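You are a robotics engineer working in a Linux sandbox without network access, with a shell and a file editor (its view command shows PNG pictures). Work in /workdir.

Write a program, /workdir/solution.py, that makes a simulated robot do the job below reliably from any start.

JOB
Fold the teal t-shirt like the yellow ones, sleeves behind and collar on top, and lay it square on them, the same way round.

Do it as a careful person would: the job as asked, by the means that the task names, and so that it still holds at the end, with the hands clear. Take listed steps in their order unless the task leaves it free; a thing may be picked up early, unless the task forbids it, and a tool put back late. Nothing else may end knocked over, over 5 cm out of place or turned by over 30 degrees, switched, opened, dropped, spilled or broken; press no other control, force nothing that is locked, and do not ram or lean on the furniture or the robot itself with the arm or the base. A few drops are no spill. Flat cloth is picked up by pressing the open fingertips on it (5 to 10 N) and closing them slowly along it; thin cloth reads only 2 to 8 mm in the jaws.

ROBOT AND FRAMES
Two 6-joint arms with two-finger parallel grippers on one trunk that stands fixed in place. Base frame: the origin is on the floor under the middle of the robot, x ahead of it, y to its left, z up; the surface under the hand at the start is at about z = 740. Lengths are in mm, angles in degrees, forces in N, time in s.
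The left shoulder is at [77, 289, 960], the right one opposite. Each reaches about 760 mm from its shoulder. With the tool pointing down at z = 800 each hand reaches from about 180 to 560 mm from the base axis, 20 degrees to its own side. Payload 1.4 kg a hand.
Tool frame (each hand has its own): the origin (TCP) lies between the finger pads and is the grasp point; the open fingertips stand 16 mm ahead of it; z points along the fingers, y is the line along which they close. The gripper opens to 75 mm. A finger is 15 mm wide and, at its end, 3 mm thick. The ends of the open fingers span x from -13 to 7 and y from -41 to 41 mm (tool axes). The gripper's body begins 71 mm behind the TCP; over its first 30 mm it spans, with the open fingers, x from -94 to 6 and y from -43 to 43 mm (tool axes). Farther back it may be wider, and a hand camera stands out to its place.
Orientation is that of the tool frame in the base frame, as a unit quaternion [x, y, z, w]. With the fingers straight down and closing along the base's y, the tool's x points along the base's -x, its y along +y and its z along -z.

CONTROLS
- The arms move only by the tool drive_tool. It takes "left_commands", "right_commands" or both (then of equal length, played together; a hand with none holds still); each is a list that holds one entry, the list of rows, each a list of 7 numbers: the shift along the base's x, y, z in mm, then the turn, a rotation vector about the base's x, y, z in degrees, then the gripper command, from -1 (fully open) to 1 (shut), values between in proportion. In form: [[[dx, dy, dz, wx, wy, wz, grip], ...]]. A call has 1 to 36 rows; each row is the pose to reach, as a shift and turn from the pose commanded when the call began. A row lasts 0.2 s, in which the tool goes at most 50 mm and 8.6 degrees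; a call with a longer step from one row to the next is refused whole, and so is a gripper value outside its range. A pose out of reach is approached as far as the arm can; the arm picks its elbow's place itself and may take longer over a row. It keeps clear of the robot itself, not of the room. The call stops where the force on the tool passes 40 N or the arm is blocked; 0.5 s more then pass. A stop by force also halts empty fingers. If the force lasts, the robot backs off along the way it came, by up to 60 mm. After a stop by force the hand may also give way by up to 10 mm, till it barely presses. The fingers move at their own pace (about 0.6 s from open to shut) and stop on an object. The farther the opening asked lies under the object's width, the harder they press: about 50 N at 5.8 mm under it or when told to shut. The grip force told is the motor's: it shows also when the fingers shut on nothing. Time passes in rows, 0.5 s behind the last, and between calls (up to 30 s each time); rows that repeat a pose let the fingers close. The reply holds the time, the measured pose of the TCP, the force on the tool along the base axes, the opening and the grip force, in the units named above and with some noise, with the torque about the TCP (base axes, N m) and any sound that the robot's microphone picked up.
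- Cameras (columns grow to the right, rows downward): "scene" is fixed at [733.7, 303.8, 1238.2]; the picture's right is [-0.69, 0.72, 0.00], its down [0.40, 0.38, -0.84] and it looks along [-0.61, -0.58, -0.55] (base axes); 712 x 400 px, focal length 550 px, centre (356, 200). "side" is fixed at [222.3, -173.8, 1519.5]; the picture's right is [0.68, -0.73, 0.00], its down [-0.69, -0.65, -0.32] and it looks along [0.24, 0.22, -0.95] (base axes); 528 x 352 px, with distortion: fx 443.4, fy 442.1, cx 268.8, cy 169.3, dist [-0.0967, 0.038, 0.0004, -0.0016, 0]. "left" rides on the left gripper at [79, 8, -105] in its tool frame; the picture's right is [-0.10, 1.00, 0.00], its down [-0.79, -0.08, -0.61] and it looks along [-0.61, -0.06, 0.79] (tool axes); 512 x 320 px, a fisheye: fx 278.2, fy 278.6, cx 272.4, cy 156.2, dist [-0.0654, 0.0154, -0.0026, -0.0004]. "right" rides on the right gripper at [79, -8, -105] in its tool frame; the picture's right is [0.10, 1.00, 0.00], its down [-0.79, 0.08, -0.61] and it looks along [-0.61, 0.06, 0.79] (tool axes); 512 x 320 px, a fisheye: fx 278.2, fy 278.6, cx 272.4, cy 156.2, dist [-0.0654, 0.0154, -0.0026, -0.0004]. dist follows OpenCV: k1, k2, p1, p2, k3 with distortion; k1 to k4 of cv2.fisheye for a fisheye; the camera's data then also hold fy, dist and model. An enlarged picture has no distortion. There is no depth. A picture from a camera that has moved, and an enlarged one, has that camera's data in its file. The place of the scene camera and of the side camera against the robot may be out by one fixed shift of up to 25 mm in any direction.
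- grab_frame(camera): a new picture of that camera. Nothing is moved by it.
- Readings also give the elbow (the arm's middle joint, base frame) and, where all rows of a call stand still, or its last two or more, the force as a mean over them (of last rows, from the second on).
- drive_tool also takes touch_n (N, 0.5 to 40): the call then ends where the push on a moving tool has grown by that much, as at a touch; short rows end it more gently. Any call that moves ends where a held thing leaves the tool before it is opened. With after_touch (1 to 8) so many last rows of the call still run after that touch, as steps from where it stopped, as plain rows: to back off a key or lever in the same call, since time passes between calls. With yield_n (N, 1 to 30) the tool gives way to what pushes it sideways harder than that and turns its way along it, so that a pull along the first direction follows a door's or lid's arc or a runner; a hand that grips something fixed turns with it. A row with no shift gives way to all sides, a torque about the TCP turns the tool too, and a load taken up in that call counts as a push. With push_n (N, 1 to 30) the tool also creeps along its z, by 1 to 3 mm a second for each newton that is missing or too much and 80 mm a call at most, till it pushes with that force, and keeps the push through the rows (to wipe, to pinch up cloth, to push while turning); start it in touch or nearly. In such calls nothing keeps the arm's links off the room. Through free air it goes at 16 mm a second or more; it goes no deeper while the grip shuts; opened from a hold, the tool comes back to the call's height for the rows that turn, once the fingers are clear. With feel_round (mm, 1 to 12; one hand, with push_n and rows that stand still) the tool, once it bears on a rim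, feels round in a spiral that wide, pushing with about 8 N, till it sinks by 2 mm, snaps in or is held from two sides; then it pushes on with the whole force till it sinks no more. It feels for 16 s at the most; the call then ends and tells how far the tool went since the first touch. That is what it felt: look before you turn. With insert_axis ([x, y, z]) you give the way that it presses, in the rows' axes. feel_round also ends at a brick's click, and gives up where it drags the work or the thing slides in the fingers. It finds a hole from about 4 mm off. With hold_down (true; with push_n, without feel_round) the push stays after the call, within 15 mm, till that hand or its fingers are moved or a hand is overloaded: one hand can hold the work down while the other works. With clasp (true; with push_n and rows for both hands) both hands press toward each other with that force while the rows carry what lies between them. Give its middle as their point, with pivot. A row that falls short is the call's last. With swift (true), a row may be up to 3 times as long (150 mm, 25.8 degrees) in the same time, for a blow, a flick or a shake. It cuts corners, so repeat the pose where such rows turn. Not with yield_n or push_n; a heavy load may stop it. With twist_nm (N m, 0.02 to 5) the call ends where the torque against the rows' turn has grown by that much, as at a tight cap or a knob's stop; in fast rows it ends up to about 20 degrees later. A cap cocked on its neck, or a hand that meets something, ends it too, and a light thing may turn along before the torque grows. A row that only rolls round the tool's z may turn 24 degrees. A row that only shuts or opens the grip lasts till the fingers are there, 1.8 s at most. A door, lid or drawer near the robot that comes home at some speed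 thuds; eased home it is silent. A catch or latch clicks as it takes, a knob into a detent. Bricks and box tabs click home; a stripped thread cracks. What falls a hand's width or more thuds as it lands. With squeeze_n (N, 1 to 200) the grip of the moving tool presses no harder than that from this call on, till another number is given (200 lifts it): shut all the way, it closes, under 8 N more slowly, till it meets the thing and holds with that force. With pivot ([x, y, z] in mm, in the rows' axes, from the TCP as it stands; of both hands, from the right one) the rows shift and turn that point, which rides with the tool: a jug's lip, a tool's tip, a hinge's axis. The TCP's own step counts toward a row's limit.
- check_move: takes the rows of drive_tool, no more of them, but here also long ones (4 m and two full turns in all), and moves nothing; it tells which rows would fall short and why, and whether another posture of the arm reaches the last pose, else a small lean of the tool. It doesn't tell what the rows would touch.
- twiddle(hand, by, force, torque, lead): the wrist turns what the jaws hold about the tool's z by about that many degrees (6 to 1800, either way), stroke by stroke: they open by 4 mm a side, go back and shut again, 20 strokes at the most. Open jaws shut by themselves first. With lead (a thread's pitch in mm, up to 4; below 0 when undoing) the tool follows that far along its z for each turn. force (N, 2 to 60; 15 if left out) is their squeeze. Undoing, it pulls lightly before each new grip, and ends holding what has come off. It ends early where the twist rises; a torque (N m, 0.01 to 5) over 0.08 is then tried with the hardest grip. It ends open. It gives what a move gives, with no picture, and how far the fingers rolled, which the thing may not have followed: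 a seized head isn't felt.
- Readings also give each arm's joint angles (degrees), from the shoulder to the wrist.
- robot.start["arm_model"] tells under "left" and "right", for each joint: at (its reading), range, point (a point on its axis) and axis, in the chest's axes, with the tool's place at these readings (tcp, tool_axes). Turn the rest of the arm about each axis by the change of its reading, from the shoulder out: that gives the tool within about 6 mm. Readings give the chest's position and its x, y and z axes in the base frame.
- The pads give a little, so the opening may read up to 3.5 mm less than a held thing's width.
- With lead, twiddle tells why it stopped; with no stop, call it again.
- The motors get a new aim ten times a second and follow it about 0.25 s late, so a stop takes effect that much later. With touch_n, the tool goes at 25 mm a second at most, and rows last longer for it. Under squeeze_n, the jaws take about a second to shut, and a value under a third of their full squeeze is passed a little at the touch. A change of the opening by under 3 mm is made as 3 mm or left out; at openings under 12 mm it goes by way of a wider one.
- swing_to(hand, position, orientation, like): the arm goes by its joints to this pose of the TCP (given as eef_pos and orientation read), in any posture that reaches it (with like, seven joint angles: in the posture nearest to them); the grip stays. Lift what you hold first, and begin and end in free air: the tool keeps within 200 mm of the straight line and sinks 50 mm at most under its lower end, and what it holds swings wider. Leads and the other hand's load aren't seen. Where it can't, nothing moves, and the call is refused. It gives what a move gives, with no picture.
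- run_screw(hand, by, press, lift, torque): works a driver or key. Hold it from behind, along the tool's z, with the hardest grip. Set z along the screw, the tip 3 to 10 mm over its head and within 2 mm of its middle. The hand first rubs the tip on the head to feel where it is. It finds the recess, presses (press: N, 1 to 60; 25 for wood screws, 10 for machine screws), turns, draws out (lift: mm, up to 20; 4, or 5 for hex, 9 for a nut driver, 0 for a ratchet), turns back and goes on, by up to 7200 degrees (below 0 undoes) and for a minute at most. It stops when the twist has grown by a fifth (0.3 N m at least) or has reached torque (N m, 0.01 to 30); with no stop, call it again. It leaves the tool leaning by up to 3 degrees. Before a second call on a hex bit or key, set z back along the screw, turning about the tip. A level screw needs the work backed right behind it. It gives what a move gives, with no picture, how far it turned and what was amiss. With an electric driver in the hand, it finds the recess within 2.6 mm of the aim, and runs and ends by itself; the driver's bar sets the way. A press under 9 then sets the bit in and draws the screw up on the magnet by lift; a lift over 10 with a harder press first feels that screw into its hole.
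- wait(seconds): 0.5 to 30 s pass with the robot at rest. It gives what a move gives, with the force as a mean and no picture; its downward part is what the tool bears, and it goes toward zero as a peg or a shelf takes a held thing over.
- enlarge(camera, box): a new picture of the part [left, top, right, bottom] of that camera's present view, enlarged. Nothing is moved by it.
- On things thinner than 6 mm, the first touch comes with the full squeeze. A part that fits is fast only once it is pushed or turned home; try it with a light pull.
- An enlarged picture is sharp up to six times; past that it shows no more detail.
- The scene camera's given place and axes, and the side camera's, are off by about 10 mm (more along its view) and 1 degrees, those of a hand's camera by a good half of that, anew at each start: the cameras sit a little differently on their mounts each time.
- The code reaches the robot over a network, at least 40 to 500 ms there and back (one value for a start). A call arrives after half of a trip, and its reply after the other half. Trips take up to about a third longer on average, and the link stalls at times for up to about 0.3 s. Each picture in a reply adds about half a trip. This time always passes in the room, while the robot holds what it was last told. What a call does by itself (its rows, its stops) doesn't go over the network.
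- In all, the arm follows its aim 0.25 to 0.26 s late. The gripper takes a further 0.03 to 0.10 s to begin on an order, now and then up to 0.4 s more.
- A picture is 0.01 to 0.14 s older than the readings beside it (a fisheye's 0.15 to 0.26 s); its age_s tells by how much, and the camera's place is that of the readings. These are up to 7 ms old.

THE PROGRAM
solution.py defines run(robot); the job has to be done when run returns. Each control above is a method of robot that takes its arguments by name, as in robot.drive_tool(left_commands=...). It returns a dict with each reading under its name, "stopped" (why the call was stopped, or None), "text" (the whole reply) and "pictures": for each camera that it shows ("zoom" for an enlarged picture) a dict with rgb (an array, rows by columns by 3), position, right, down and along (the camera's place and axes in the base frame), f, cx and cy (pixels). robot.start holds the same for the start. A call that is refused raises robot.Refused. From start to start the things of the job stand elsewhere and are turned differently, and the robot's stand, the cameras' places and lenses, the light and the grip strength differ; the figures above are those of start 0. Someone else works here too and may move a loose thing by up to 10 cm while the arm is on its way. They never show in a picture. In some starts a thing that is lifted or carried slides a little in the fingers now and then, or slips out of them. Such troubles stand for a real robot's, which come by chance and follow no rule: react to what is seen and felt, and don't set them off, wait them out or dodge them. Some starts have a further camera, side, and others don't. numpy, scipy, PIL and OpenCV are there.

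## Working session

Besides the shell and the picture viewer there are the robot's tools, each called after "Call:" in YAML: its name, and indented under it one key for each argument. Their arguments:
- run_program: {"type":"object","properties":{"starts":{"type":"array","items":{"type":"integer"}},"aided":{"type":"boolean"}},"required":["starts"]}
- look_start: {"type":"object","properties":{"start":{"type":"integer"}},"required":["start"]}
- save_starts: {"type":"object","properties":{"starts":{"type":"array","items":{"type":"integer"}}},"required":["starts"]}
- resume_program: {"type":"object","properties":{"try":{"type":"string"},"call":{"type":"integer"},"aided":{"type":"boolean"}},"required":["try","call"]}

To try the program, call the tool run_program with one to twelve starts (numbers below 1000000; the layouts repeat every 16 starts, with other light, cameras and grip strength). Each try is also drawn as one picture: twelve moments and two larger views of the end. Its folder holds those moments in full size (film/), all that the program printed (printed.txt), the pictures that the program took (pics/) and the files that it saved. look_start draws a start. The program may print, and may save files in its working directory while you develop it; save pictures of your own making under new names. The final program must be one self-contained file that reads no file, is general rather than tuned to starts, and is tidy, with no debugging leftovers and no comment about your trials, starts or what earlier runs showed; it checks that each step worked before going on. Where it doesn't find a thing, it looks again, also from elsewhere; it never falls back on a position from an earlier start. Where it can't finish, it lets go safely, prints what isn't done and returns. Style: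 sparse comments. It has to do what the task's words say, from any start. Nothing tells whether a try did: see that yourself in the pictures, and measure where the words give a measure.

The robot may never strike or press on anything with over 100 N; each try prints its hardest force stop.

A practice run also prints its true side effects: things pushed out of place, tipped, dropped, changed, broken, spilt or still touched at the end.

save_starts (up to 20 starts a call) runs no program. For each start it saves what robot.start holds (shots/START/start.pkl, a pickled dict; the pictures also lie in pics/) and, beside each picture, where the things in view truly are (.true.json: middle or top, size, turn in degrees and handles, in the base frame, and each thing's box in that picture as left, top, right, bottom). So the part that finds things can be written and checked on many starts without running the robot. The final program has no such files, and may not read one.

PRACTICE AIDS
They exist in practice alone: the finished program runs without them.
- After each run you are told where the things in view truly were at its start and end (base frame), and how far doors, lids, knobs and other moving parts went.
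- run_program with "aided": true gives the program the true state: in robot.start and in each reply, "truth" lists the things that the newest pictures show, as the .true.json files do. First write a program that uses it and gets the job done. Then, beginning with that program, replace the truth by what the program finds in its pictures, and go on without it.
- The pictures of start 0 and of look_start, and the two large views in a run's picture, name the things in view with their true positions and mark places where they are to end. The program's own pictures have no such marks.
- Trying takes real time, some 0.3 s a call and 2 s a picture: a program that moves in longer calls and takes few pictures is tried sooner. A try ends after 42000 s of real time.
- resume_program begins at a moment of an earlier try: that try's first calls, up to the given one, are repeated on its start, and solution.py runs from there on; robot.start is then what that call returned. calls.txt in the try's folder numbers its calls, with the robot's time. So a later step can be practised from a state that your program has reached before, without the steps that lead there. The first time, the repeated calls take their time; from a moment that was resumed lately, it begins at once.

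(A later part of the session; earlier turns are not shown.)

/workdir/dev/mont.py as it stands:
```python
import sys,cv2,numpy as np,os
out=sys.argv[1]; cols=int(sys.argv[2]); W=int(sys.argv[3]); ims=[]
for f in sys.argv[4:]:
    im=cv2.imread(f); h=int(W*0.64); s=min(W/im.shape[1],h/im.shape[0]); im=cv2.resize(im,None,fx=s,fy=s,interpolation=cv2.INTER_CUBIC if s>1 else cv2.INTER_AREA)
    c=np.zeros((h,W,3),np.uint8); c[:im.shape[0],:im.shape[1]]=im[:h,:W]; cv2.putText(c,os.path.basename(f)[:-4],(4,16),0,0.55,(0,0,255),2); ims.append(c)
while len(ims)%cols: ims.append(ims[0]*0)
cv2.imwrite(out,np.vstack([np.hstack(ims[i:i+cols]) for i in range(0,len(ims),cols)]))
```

View /tmp/a.png

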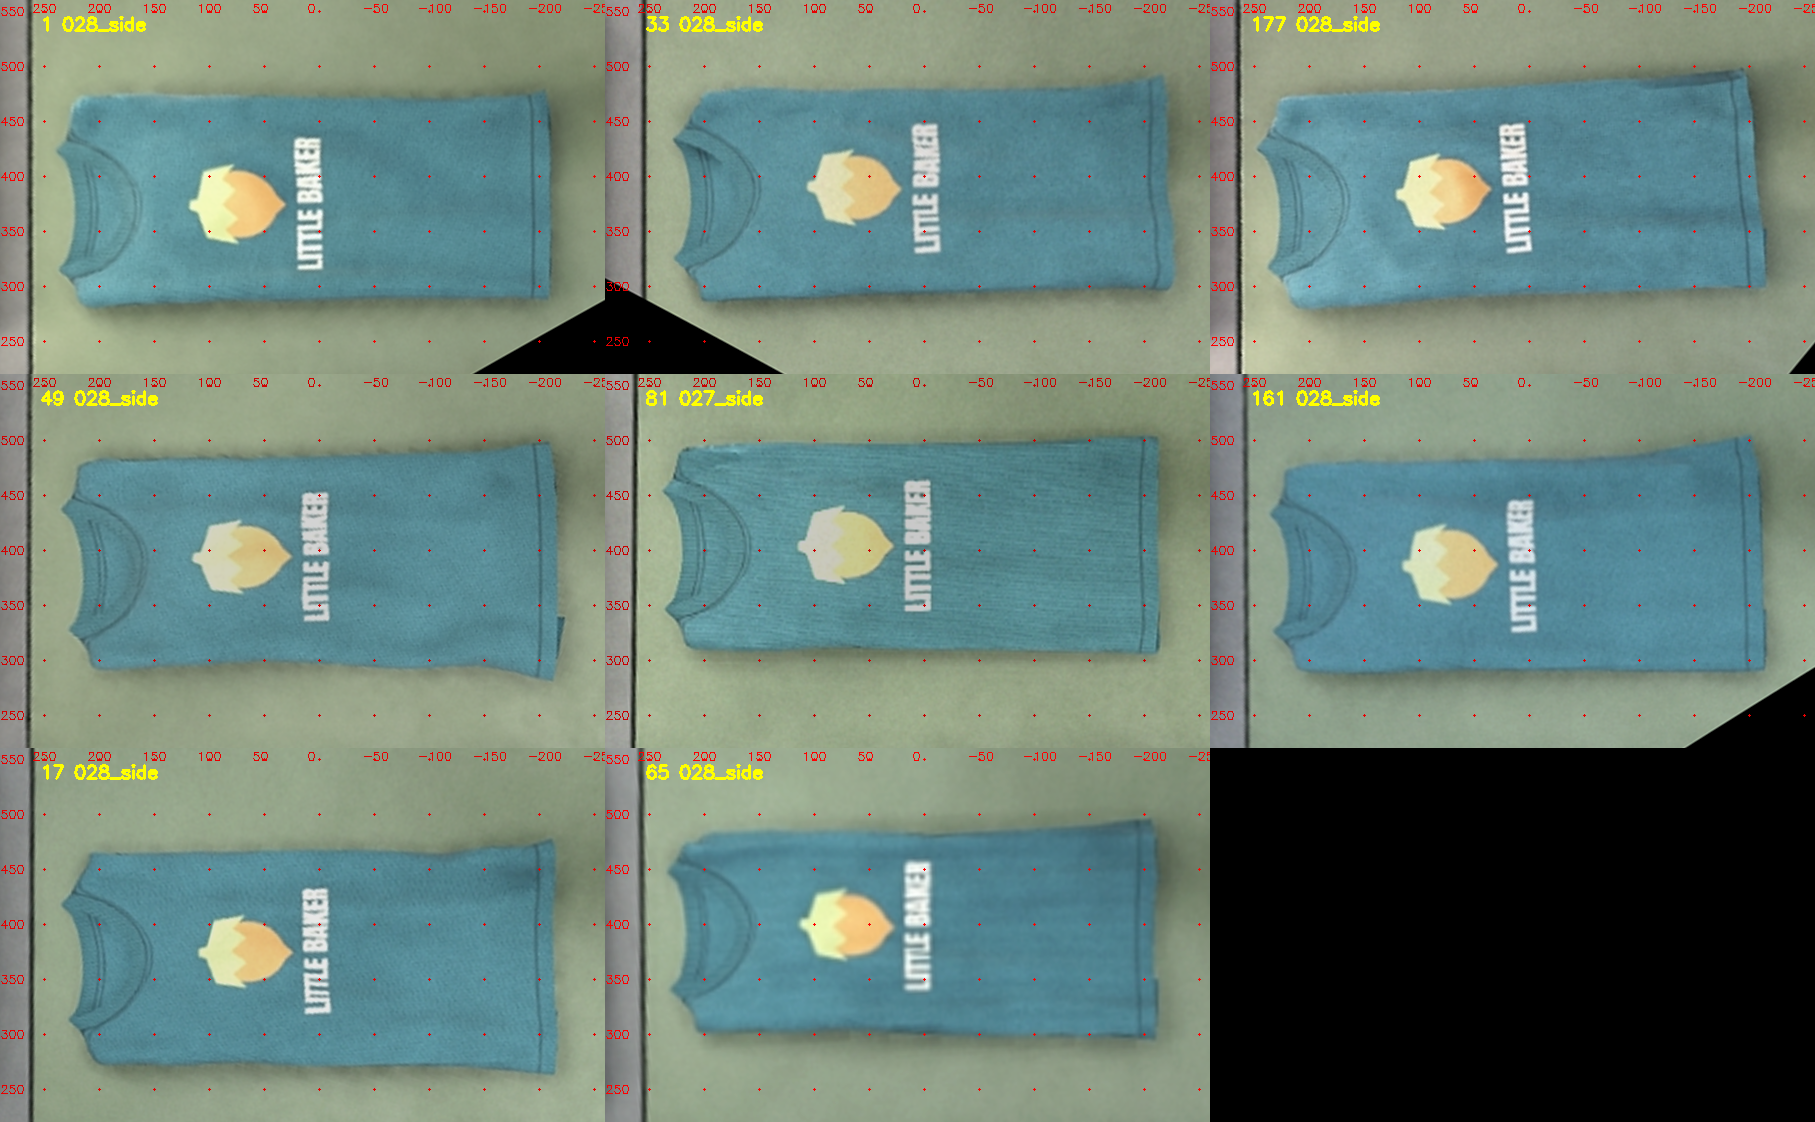

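```bash
cd /workdir; ls; ls runs; ls dev; cat dev/lib1.py
```

```text
dev
pics
runs
shots
solution.py
start0
002_start1
003_start1
005_start1
005_start177
005_start33
005_start49
005_start81
006_start1
006_start161
006_start17
006_start177
006_start33
006_start49
006_start65
006_start81
cam.py
dry.py
e1.py
e2.py
e3.py
kin.py
lib0.py
lib1.py
mont.py
tops.py
import numpy as np, cv2, time, json
from scipy.spatial.transform import Rotation as Rot
DOWN=Rot.from_matrix(np.diag([-1.,1,-1]))
HS=('left','right'); TIP=np.array([0,0,16.]); TZ=740.
def rx(a): return Rot.from_euler('x',a,degrees=True)
def ry(a): return Rot.from_euler('y',a,degrees=True)
def rz(a): return Rot.from_euler('z',a,degrees=True)
def ori(yaw=0,tilt=0,roll=0): return rz(yaw)*ry(-tilt)*DOWN*rz(roll)
def gcmd(w): return float(np.clip(1-w/37.5,-1,1))
class Arm:
    def __init__(s, m, chest):
        keep=[0,1,3,4,5,6]
        s.at=np.array(m['at'])[keep]; s.rng=np.array(m['range'])[keep]+[3,-3]; s.rng[2,0]=20
        s.pt=np.array(m['point'])[keep]+chest; s.ax=np.array(m['axis'])[keep]
        s.ax/=np.linalg.norm(s.ax,axis=1)[:,None]
        s.tcp=np.array(m['tcp'])+chest; s.R=Rot.from_matrix(np.array(m['tool_axes']).T).as_matrix()
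    def fk(s,q):
        R=np.eye(3); t=np.zeros(3); P=[];A=[]
        for i in range(6):
            P.append(R@s.pt[i]+t); A.append(R@s.ax[i])
            r=cv2.Rodrigues(s.ax[i]*np.radians(q[i]-s.at[i]))[0]
            t=t+R@(s.pt[i]-r@s.pt[i]); R=R@r
        return R@s.tcp+t,R@s.R,np.array(P),np.array(A)
    def ik(s,p,R,q=None,it=40):
        q=s.at.copy() if q is None else q.copy(); R=R.as_matrix()
        for _ in range(it):
            pp,RR,P,A=s.fk(q)
            e=np.r_[p-pp,200*cv2.Rodrigues(R@RR.T)[0].ravel()]
            if np.linalg.norm(e)<0.2: break
            J=np.vstack([np.cross(A,pp-P).T,200*A.T])
            d=np.degrees(np.linalg.solve(J.T@J+100*np.eye(6),J.T@e))
            d*=min(1,20/np.abs(d).max())
            q=np.clip(q+d,s.rng[:,0],s.rng[:,1])
        return q,np.linalg.norm(e)
    def lean(s,tip,R):
        d=np.asarray(tip,float)-s.pt[0]; ax=np.array([d[1],-d[0],0]); ax/=np.linalg.norm(ax)
        for a in range(0,80,3):
            R2=Rot.from_rotvec(ax*a,degrees=True)*R
            if s.ik(tip-R2.apply(TIP),R2)[1]<1: return R2
        print('UNREACHABLE',tip); return R
class Bot:
    def __init__(s,robot,model=None):
        s.r=robot; s.st=robot.start; s.t0=time.time(); s.n=0
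        s.grip={h:(gcmd(s.st[h+'_gripper_width']) if s.st[h+'_gripper_width']>15 else 1.) for h in HS}
        s.arm={h:Arm((model or s.st['arm_model'])[h],np.array([0,0,960.])) for h in HS}
        s.cmd={h:(s.pos(h),s.rot(h)) for h in HS}
    def pos(s,h): return np.array(s.st[h+'_eef_pos'])
    def rot(s,h): return Rot.from_quat(s.st[h+'_orientation'])
    def tip(s,h): return s.pos(h)+s.rot(h).apply(TIP)
    def ctip(s,h): return s.cmd[h][0]+s.cmd[h][1].apply(TIP)
    def log(s,tag):
        print(f"[{s.n}] {tag} t={s.st['t']} real={time.time()-s.t0:.0f} {s.st['stopped'] or ''}", *[f"\n     {h[0]} tip={s.tip(h).round().tolist()} err={(s.tip(h)-s.ctip(h)).round().tolist()} {(s.rot(h)*s.cmd[h][1].inv()).as_rotvec(degrees=True).round().tolist()} F={s.st[h+'_contact_force']} w={s.st[h+'_gripper_width']}" for h in HS],flush=True)
    def play(s,seq,tag='',**kw):
        """seq: hand -> list of (tip, rot, grip)"""
        N=len(next(iter(seq.values())))
        for a in range(0,N,36):
            rows={}
            for h,v in seq.items():
                p0,R0=s.cmd[h]
                rows[h+'_commands']=[[[float(x) for x in (*(p-R.apply(TIP)-p0),*(R*R0.inv()).as_rotvec(degrees=True),g)] for p,R,g in v[a:a+36]]]
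                p,R,g=v[a:a+36][-1]; s.cmd[h]=(p-R.apply(TIP),R); s.grip[h]=g
            s.st=s.r.drive_tool(**rows,**kw); s.n+=1; s.log(tag)
            if s.st['stopped']:
                for h in seq: s.cmd[h]=(s.pos(h),s.rot(h))
                return False
        return True
    def path(s,goals,step=30,tag='',lean=True,**kw):
        """goals: hand -> list of (tip, rot or None[, grip[, rows]])"""
        k=len(next(iter(goals.values()))); cur={h:(s.ctip(h),s.cmd[h][1],s.grip[h]) for h in goals}; seq={h:[] for h in goals}
        for i in range(k):
            nx={}; n=1
            for h in goals:
                g=goals[h][i]; p=np.array(g[0],float); R=cur[h][1] if g[1] is None else g[1]
                if lean and g[1] is not None: R=s.arm[h].lean(p,R)
                nx[h]=(p,R,g[2] if len(g)>2 and g[2] is not None else cur[h][2])
                n=max(n,g[3] if len(g)>3 else 1,int(np.ceil(max(np.linalg.norm(p-cur[h][0])/step,np.degrees((R*cur[h][1].inv()).magnitude())/8.3))))
            for h in goals:
                d=(nx[h][1]*cur[h][1].inv()).as_rotvec()
                for j in range(1,n+1): seq[h].append((cur[h][0]+(nx[h][0]-cur[h][0])*j/n,Rot.from_rotvec(d*j/n)*cur[h][1],cur[h][2]+(nx[h][2]-cur[h][2])*j/n))
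            cur=nx
        return s.play(seq,tag,**kw)
    def go(s,step=45,tag='go',**g): return s.path({h:[v] for h,v in g.items()},step,tag)
    def pinch(s,hands,force=7,wait=4,close=5):
        seq={h:[(s.ctip(h),s.cmd[h][1],g) for g in [s.grip[h]]*wait+list(np.linspace(s.grip[h],1,close+1)[1:])] for h in hands}
        s.play(seq,'pinch',push_n=force,insert_axis=[0,0,-1])
        for h in hands:
            p,R=s.cmd[h]; s.cmd[h]=(np.array([p[0],p[1],s.pos(h)[2]-10]),R)
    def shot(s,*cams):
        out=[]
        for c in cams:
            r=s.r.grab_frame(camera=c); s.n+=1; out.append(r['pictures'][c]); s.truth=r.get('truth',[])
        for t in s.truth:
            if 'teal' in t['name']: print('   truth',json.dumps({k:v for k,v in t.items() if k not in('box','name','corners')}).replace('.0','').replace(' ',''))
        return out
def variant(robot):
    return {392:1,161:17,675:33,236:49,594:65,203:81,153:97,289:113,487:129,214:145,115:161,479:177}.get(round(float(robot.start['pictures']['scene']['position'][0])))
```

```bash
cd /workdir; cat dev/e3.py; ls runs/006_start81 runs/006_start81/pics; cat runs/006_start81/calls.txt
```

```text
TPL={'hl':(0,166.5),'hr':(0,-166.5),'sr':(346,-252),'sl':(346,252),'neck':(434,0)}
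def teal(b): return [t for t in b.truth if 'teal' in t['name']][0]
def pile(b): return max([t for t in b.truth if 'yellow' in t['name']],key=lambda t:t['centre'][2])
def pts(b):
    t=teal(b); c=np.array(t['own_corners'])[:,:2]; return dict(hl=c[0],hr=c[1],sr=c[2],sl=c[3],neck=np.array(t['neck'][:2]))
def mk(o,a): return (lambda u,v,z=0:np.r_[o,TZ]+rz(a).apply([u,v,z])),a
def frame(b,keys):
    P=pts(b); A=np.array([complex(*TPL[k]) for k in keys]); B=np.array([complex(*P[k]) for k in keys])
    r=((B-B.mean())*np.conj(A-A.mean())).sum(); r/=abs(r); o=B.mean()-r*A.mean()
    return mk(np.array([o.real,o.imag]),np.degrees(np.angle(r)))
def release(b,hs=HS,w=25,up=100,back=40):
    b.path({k:[(b.ctip(k),None,gcmd(w),2),(b.ctip(k)-back*b.cmd[k][1].apply([0,0,1]),None),(b.ctip(k)-back*b.cmd[k][1].apply([0,0,1])+[0,0,up-back],b.cmd[k][1])] for k in hs},45,'release')
def park(b):
    b.go(left=([330,330,930],ori(-60,5)),right=([330,-330,930],ori(60,5)))
    b.shot('scene','side')
def pinch(b,P,R,op,depth=12,shift=(0,0,0),n=5,top=3):
    b.path({k:[(P[k]+[0,0,50],R[k],gcmd(op)),(P[k]+[0,0,12],R[k],None,2),(P[k]+[0,0,top-depth],None,None,3)] for k in P},45,'press')
    b.path({k:[(b.ctip(k)+shift,None,1.,n),(b.ctip(k)+shift,None,1.,1)] for k in P},45,'pinch')
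def turn(b):
    C=np.array([472,-15,TZ]); C2=np.array([465,20,TZ])
    D={'left':np.array([110,115,0]),'right':np.array([-120,-115,0])}
    R=lambda k,a:ori(-35+a,22*max(0,1-a/45)) if k=='left' else ori(-35+a,25*max(0,a/45-1))
    b.path({k:[(C+D[k]+[0,0,50],R(k,0),-1),(C+D[k]+[0,0,6],R(k,0),None,2)] for k in HS},45,'approach')
    b.path({k:[(C+D[k]+[0,0,-8],None,None,2)]+[(C+(C2-C)*a/94+rz(a).apply(D[k])+[0,0,-8],R(k,a)) for a in np.linspace(0,94,13)[1:]]+[(C2+rz(94).apply(D[k])+[0,0,-8],None),(C2+rz(94).apply(D[k])+[0,0,80],R(k,94))] for k in HS},30,'turn')
    b.shot('left')
def nearfold(b,op,u0,u1,lean):
    F,a=frame(b,list(TPL)); P={'left':F(u1,92),'right':F(u0,92)}; R={'left':ori(a-180),'right':ori(a)}
    pinch(b,P,R,op)
    Q=lambda k,x,z:np.array([x,20+(u1-229+3 if k=='left' else u0-229-3),TZ+z]); R={'left':ry(-lean)*ori(-90),'right':ry(-lean)*ori(90)}
    b.path({k:[(P[k]+[15,0,35],None),(Q(k,450,170),R[k]),(Q(k,420,125),None),(Q(k,365,70),None),(Q(k,322,27),None),(Q(k,295,12),None)] for k in HS},25,'fold')
    release(b); b.shot('left','right')
def farfold(b,op,u0,u1,H,lean,extra,asym):
    F,a=frame(b,['hr','sr','neck']); U={'left':u1,'right':u0}; R={'left':ori(a-180),'right':ori(a)}
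    s=op/2*asym; pinch(b,{k:F(U[k],-92) for k in HS},R,op,shift=F(0,s)-F(0,0))
    v0=-92+op/2*(1 if asym else 0.5); Q=lambda k,d,z:F(U[k]+(3 if k=='left' else -3),v0+d,z)
    L=lambda k,f:Rot.from_rotvec((F(1,0)-F(0,0))*lean*f,degrees=True)*R[k]
    b.path({k:[(Q(k,8,30),None),(Q(k,50,80),None),(Q(k,H-35,H),R[k])] for k in HS},25,'lift')
    b.shot('scene','left','right')
    b.path({k:[(Q(k,H-70,H-30),None),(Q(k,35,70),L(k,.7)),(Q(k,-3-extra/2,27),L(k,1)),(Q(k,-12-extra,12),None)] for k in HS},22,'lay')
    b.shot('left','right')
    release(b); park(b)
def strip(b):
    P=pts(b); d=P['neck']-(P['hl']+P['hr'])/2; d/=np.linalg.norm(d)
    return mk(P['neck']-434*d,np.degrees(np.arctan2(d[1],d[0])))
def layon(b,op,lean,drag,roll=-90):
    t=b.pile; a=t['yaw']+90; G=lambda u,z:np.r_[t['centre'][:2],782]+rz(a).apply([u,0,z]); L=237-op/2; e=-115+op/2*.6
    b.path({'right':[(G(e+L-25+drag,L+25),ori(a,25,-roll))]},35,'carry')
    b.shot('scene','left','right')
    b.path({'right':[(G(e+L-30+drag,L-5),None),(G(e+90+drag/2,100),ori(a,(25+lean)/2,-roll))]},22,'lay')
    b.shot('scene','left','right')
    b.path({'right':[(G(e+25,40),ori(a,lean,-roll)),(G(e,18),None)]},22,'lay')
    b.shot('scene','left','right')
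    release(b,['right'],w=35,up=130); b.shot('right','left')
    b.go(right=([300,-550,950],ori(-45,10))); b.shot('scene','side','left')
WATCH=([400,-20,900],ori(-90,45))
def onehand(b,op,lean,drag,depth):
    F,a=strip(b)
    b.go(left=([380,260,880],ori(-90,45)))
    pinch(b,{'right':F(220,0)},{'right':ori(a-90)},op,depth,top=6,n=6); b.shot('right')
    b.path({'right':[(F(220,0,110),None)]},22,'lift'); b.shot('scene','left','right')
    b.path({'right':[(F(220,0,265),ori(a-90,25))]},30,'lift'); b.shot('scene','left')
    b.path({'right':[([430,-220,1030],ori(-30,25,60))],'left':[([430,60,880],ori(-90,50))]},35,'carry')
    layon(b,op,lean,drag)
def twohand(b,op):
    F,a=strip(b); C=F(229,0); C2=np.array([470,0,TZ])
    D={'left':np.array([130,45,0]),'right':np.array([-130,-45,0])}
    R=lambda k,t:ori(t-80,20*max(0,1-t/45)) if k=='left' else ori(t)
    S=lambda k,f,z:C+(C2-C)*f+rz(a*(1-f)).apply(D[k])+[0,0,z]
    b.path({k:[(S(k,0,50),R(k,a),-1),(S(k,0,10),R(k,a),None,2)] for k in HS},45,'approach')
    b.path({k:[(S(k,0,-4),None,None,2)]+[(S(k,f,-4),R(k,a*(1-f))) for f in np.linspace(0,.7,11)[1:]]+[(S(k,.7,-4),None),(S(k,.7,80),None)] for k in HS},30,'turn')
    park(b); F,a=strip(b)
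    R={'left':ori(a-90,25),'right':ori(a+90,25)}; V={'left':62,'right':-62}
    pinch(b,{k:F(220,V[k]) for k in HS},R,op,12,top=6,n=6); b.shot('left','right')
    Q=lambda k,x,z:np.array([x,-60+V[k]*1.05,TZ+z]); R={'left':ry(-20)*ori(-90,25),'right':ry(-20)*ori(90,25)}
    b.path({k:[(F(220,V[k]*1.05,100),None),(Q(k,510,240),R[k])] for k in HS},28,'lift'); b.shot('scene','left')
    b.path({k:[(Q(k,490,200),None),(Q(k,390,100),None),(Q(k,320,38),None),(Q(k,295,18),None)] for k in HS},22,'lay')
    release(b,w=30); park(b)
def run(robot):
    b=Bot(robot); V=variant(robot); b.truth=robot.start['truth']; b.pile=dict(centre=[423,-389,771],yaw=-90)
    op,u0,u1,lean,H,lean2,extra,asym,mode,op3,lean3,drag={
     1:(50,35,400,25,165,0,0,1,1,75,45,20), 33:(50,35,400,25,150,15,10,1,1,55,45,20), 177:(60,35,400,25,165,15,10,1,1,75,30,40),
     49:(50,60,370,10,165,0,10,0,1,65,45,0), 81:(45,25,405,35,180,15,20,1,2,65,45,20), 161:(55,50,385,25,165,10,10,1,2,55,45,20),
     17:(55,35,400,0,165,0,10,1,1,65,55,20), 65:(55,35,390,25,140,10,20,1,1,75,45,20)}[V]
    turn(b); nearfold(b,op,u0,u1,lean); farfold(b,op,u0,u1,H,lean2,extra,asym)
    if mode==1: onehand(b,op3,lean3,drag,14)
    else: twohand(b,op3)
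runs/006_start81:
calls.txt
film
film.png
pics
printed.txt
solution.py

runs/006_start81/pics:
000_left.json
000_left.png
000_right.json
000_right.png
000_scene.json
000_scene.png
000_side.json
000_side.png
004_left.json
004_left.png
011_left.json
011_left.png
012_right.json
012_right.png
017_scene.json
017_scene.png
018_left.json
018_left.png
019_right.json
019_right.png
021_left.json
021_left.png
022_right.json
022_right.png
026_scene.json
026_scene.png
027_side.json
027_side.png
032_scene.json
032_scene.png
033_side.json
033_side.png
037_left.json
037_left.png
038_right.json
038_right.png
040_scene.json
040_scene.png
041_left.json
041_left.png
046_scene.json
046_scene.png
047_side.json
047_side.png
1 2.7 s drive_tool
2 9.6 s drive_tool
3 9.8 s grab_frame
4 15.6 s drive_tool
5 18.7 s drive_tool
6 23.6 s drive_tool
7 26.1 s drive_tool
8 26.2 s grab_frame
9 26.5 s grab_frame
10 29.3 s drive_tool
11 31.2 s drive_tool
12 34.1 s drive_tool
13 34.3 s grab_frame
14 34.5 s grab_frame
15 34.7 s grab_frame
16 38.1 s drive_tool
17 38.3 s grab_frame
18 38.5 s grab_frame
19 46.4 s drive_tool
20 48.0 s drive_tool
21 48.2 s grab_frame
22 48.5 s grab_frame
23 51.4 s drive_tool
24 55.3 s drive_tool
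25 57.8 s drive_tool
26 58.0 s grab_frame
27 58.2 s grab_frame
28 62.3 s drive_tool
29 71.6 s drive_tool
30 71.8 s grab_frame
31 72.0 s grab_frame
32 75.0 s drive_tool
33 75.1 s grab_frame
34 75.4 s grab_frame
35 79.5 s drive_tool
36 91.2 s drive_tool
37 93.6 s drive_tool
38 93.8 s grab_frame
39 94.0 s grab_frame
```

View /workdir/runs/006_start81/film.png

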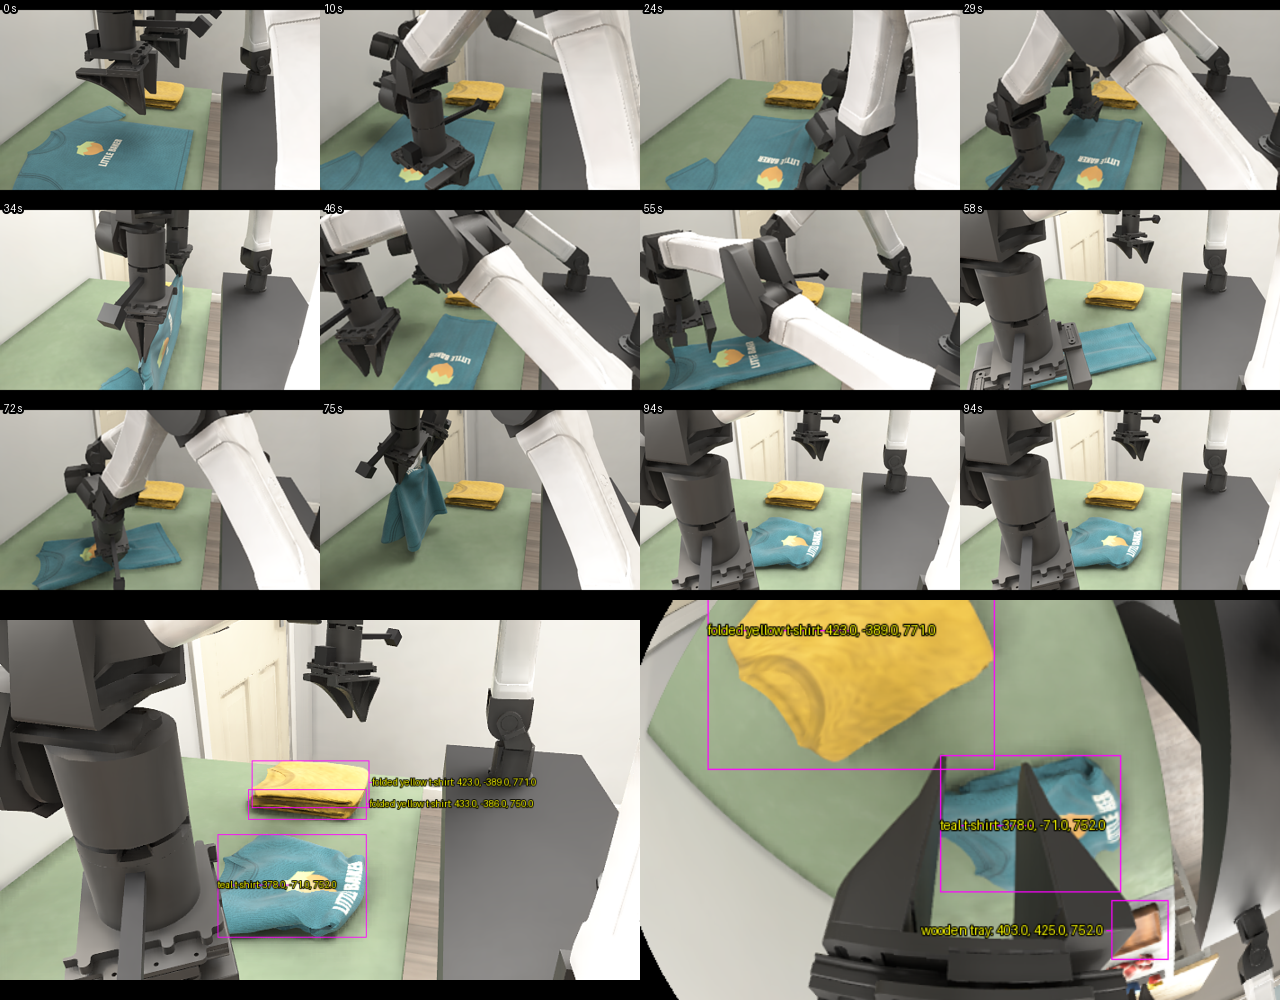

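View /workdir/runs/006_start49/film.png

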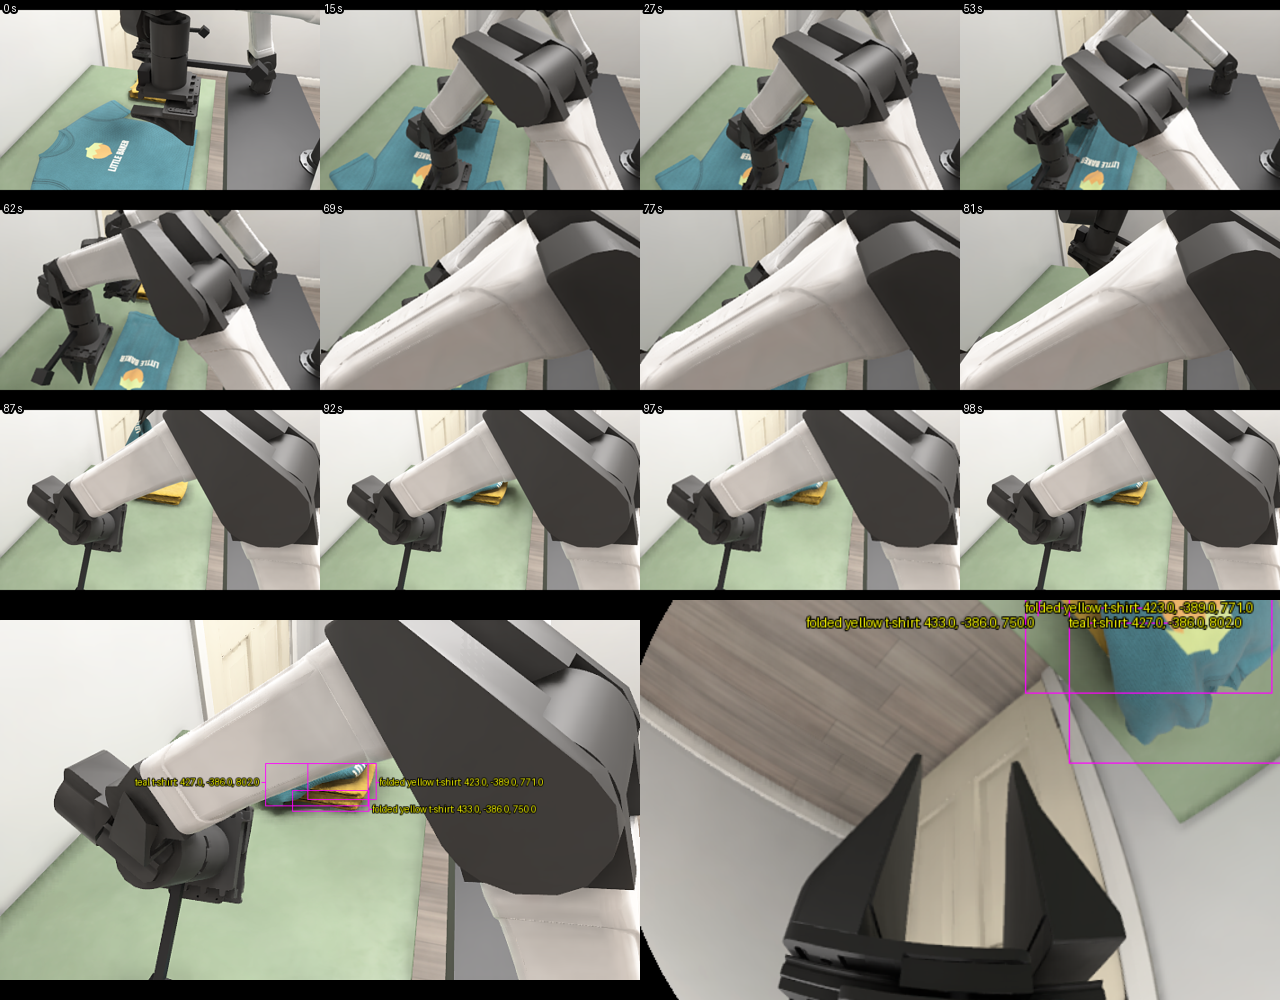

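```bash
cd /workdir; python3 dev/mont.py /tmp/m1.png 3 600 runs/006_start81/pics/026_scene.png runs/006_start81/pics/027_side.png runs/006_start81/pics/032_scene.png runs/006_start81/pics/033_side.png runs/006_start81/pics/037_left.png runs/006_start81/pics/038_right.png runs/006_start81/pics/040_scene.png runs/006_start81/pics/046_scene.png runs/006_start81/pics/047_side.png; ls runs/006_start49/pics runs/006_start1/pics| grep png | tr '\n' ' '; tail -50 runs/006_start81/printed.txt | cut -c1-700
```

```text
000_left.png 000_right.png 000_scene.png 000_side.png 004_left.png 011_left.png 012_right.png 018_scene.png 019_left.png 020_right.png 022_left.png 023_right.png 027_scene.png 028_side.png 034_right.png 036_scene.png 037_left.png 038_right.png 040_scene.png 041_left.png 045_scene.png 046_left.png 047_right.png 049_scene.png 050_left.png 051_right.png 053_scene.png 054_left.png 055_right.png 057_right.png 058_left.png 061_scene.png 062_side.png 063_left.png 000_left.png 000_right.png 000_scene.png 000_side.png 004_left.png 012_left.png 013_right.png 018_scene.png 019_left.png 020_right.png 022_left.png 023_right.png 027_scene.png 028_side.png 034_right.png 036_scene.png 037_left.png 038_right.png 040_scene.png 041_left.png 045_scene.png 046_left.png 047_right.png 049_scene.png 050_left.png 051_right.png 053_scene.png 054_left.png 055_right.png 057_right.png 058_left.png 061_scene.png 062_side.png 063_left.png      r tip=[465.0, -185.0, 743.0] err=[4.0, 1.0, 12.0] [-0.0, -1.0, -1.0] F=[0.3, 0.2, 3.6] w=45.2
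[11] pinch t=31.2 real=685  
     l tip=[456.0, 192.0, 743.0] err=[21.0, -3.0, 12.0] [-0.0, -4.0, -0.0] F=[6.8, -1.3, 4.0] w=2.9 
     r tip=[459.0, -183.0, 743.0] err=[21.0, 2.0, 12.0] [1.0, -4.0, -0.0] F=[6.2, 2.1, 4.6] w=3.4
[12] lift t=34.1 real=772  
     l tip=[301.0, 191.0, 918.0] err=[11.0, -5.0, -2.0] [-1.0, -1.0, -1.0] F=[4.0, -1.0, 1.6] w=2.9 
     r tip=[305.0, -185.0, 919.0] err=[11.0, 5.0, -1.0] [1.0, -1.0, 1.0] F=[3.1, 1.6, 2.0] w=3.4
   truth {"centre":[309,20,823],"top_z":934,"own_corners":[[340,-211,742],[319,-206,864],[313,139,775],[429,126,742]],"lies_open":0.27,"neck":[294,217,837]}
[16] lay t=38.1 real=884  
     l tip=[471.0, 194.0, 757.0] err=[4.0, -3.0, 5.0] [-0.0, -2.0, -0.0] F=[-8.8, 2.3, -0.1] w=2.9 
     r tip=[476.0, -185.0, 757.0] err=[5.0, 4.0, 5.0] [-0.0, -2.0, -0.0] F=[-10.6, -2.4, 0.1] w=3.2
   truth {"centre":[397,22,748],"top_z":776,"own_corners":[[355,-208,742],[438,-206,742],[345,135,745],[449,125,741]],"lies_open":0.51,"neck":[393,218,742]}
[19] release t=46.4 real=1126  
     l tip=[481.0, 194.0, 847.0] err=[3.0, -4.0, -4.0] [-0.0, -0.0, -0.0] F=[7.5, -3.0, 1.3] w=24.9 
     r tip=[485.0, -185.0, 845.0] err=[4.0, 4.0, -6.0] [-0.0, -1.0, -0.0] F=[6.5, 2.2, 1.5] w=24.5
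[20] go t=48.0 real=1132  
     l tip=[334.0, 330.0, 931.0] err=[4.0, -0.0, 1.0] [0.0, 0.0, -1.0] F=[3.0, 0.1, 2.5] w=24.9 
     r tip=[334.0, -330.0, 932.0] err=[4.0, -0.0, 2.0] [-1.0, 0.0, 1.0] F=[2.9, -0.2, 2.9] w=24.5
   truth {"centre":[397,21,747],"top_z":766,"own_corners":[[355,-208,742],[438,-206,741],[344,135,745],[449,124,741]],"lies_open":0.52,"neck":[394,218,742]}
[23] approach t=51.4 real=1147  
     l tip=[350.0, 143.0, 759.0] err=[1.0, 0.0, 9.0] [-1.0, 0.0, -1.0] F=[1.5, 0.0, 2.1] w=74.9 
     r tip=[440.0, -116.0, 759.0] err=[-1.0, 1.0, 9.0] [1.0, 0.0, -1.0] F=[-1.4, -1.2, 2.0] w=75.0
[24] turn t=55.3 real=1282  
     l tip=[549.0, 104.0, 811.0] err=[6.0, 0.0, -9.0] [-1.0, -2.0, 1.0] F=[-2.7, 1.6, 2.3] w=74.9 
     r tip=[356.0, -98.0, 809.0] err=[4.0, -3.0, -11.0] [-0.0, -1.0, 1.0] F=[0.1, -0.7, -1.6] w=75.0
[25] go t=57.8 real=1289  
     l tip=[338.0, 328.0, 912.0] err=[8.0, -2.0, -18.0] [0.0, -1.0, 2.0] F=[2.6, 0.0, 1.9] w=74.9 
     r tip=[331.0, -330.0, 923.0] err=[1.0, 0.0, -7.0] [-1.0, 0.0, -3.0] F=[1.2, 0.6, -1.7] w=75.0
   truth {"centre":[461,7,747],"top_z":766,"own_corners":[[247,-83,742],[288,-146,742],[530,112,745],[575,18,741]],"lies_open":0.54,"neck":[626,113,742]}
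[28] press t=62.3 real=1352  
     l tip=[426.0, 39.0, 746.0] err=[14.0, -12.0, 12.0] [-3.0, -3.0, -0.0] F=[-5.7, 3.9, 12.6] w=64.8 
     r tip=[484.0, -55.0, 748.0] err=[5.0, -1.0, 14.0] [-0.0, -1.0, -1.0] F=[-0.9, -1.4, 2.1] w=62.9
[29] pinch t=71.6 real=1663  
     l tip=[431.0, 33.0, 746.0] err=[19.0, -18.0, 12.0] [-4.0, -4.0, -0.0] F=[-4.6, 3.1, 10.4] w=4.8 
     r tip=[485.0, -53.0, 747.0] err=[7.0, 1.0, 13.0] [0.0, -1.0, -1.0] F=[1.7, -0.7, 4.8] w=6.4
   truth {"centre":[471,-3,748],"top_z":778,"own_corners":[[280,-65,742],[327,-137,741],[522,92,746],[568,1,742]],"lies_open":0.44,"neck":[615,87,742]}
[32] lift t=75.0 real=1803  
     l tip=[511.0, 7.0, 968.0] err=[1.0, 2.0, -12.0] [-2.0, -1.0, 3.0] F=[-8.2, 5.5, -2.9] w=4.6 
     r tip=[505.0, -120.0, 972.0] err=[-5.0, 5.0, -8.0] [-0.0, 2.0, 3.0] F=[7.6, 2.5, 3.0] w=6.3
   truth {"centre":[506,-62,877],"top_z":992,"own_corners":[[499,11,763],[500,-123,786],[511,-54,798],[500,-75,809]],"lies_open":0.11,"neck":[527,-55,769]}
[35] lay t=79.5 real=1975  
     l tip=[304.0, -2.0, 753.0] err=[9.0, -7.0, -5.0] [-2.0, -2.0, -0.0] F=[1.9, 0.9, 4.3] w=4.6 
     r tip=[296.0, -125.0, 761.0] err=[1.0, -0.0, 3.0] [-0.0, 1.0, 1.0] F=[1.6, -1.6, 3.3] w=6.3
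[36] release t=91.2 real=2275  
     l tip=[285.0, 21.0, 829.0] err=[3.0, -1.0, -23.0] [-1.0, -1.0, -0.0] F=[0.6, 1.5, -2.6] w=29.5 
     r tip=[290.0, -134.0, 853.0] err=[7.0, 8.0, 1.0] [2.0, -2.0, -0.0] F=[-0.9, -0.1, -2.3] w=30.2
[37] go t=93.6 real=2284  
     l tip=[330.0, 328.0, 909.0] err=[-0.0, -2.0, -21.0] [-0.0, -1.0, 0.0] F=[-6.0, -0.9, -1.8] w=29.5 
     r tip=[332.0, -325.0, 928.0] err=[2.0, 5.0, -2.0] [1.0, -1.0, 0.0] F=[-4.7, 1.4, -2.8] w=30.2
   truth {"centre":[378,-71,752],"top_z":774,"own_corners":[[479,18,746],[446,-146,745],[460,-65,748],[454,-68,743]],"lies_open":0.31,"neck":[489,-68,742]}
```

View /tmp/m1.png

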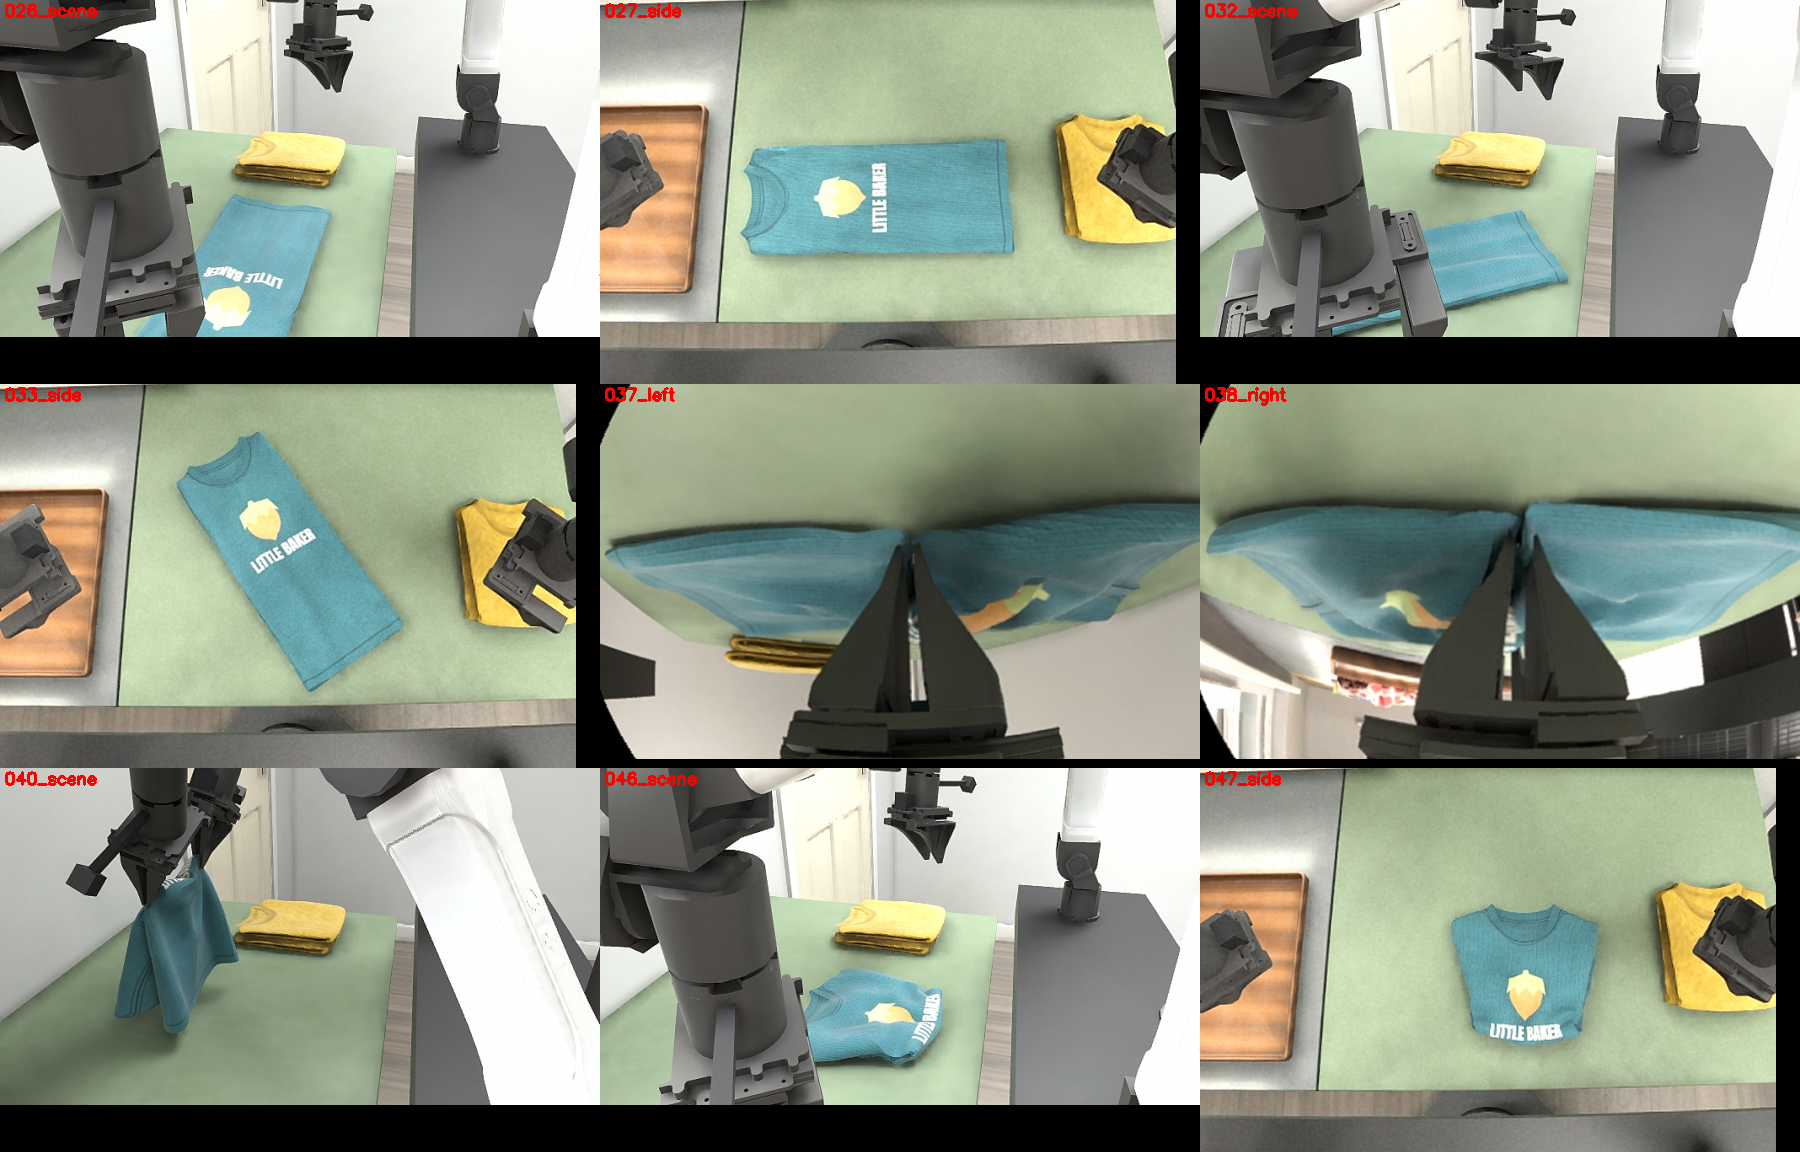

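```bash
cd /workdir; python3 dev/mont.py /tmp/m1.png 3 600 runs/006_start1/pics/{036_scene,037_left,040_scene,041_left,045_scene,046_left,050_left,061_scene,062_side}.png runs/006_start49/pics/{037_left,041_left,046_left,050_left,054_left,062_side}.png
```

```text
(no output)
```

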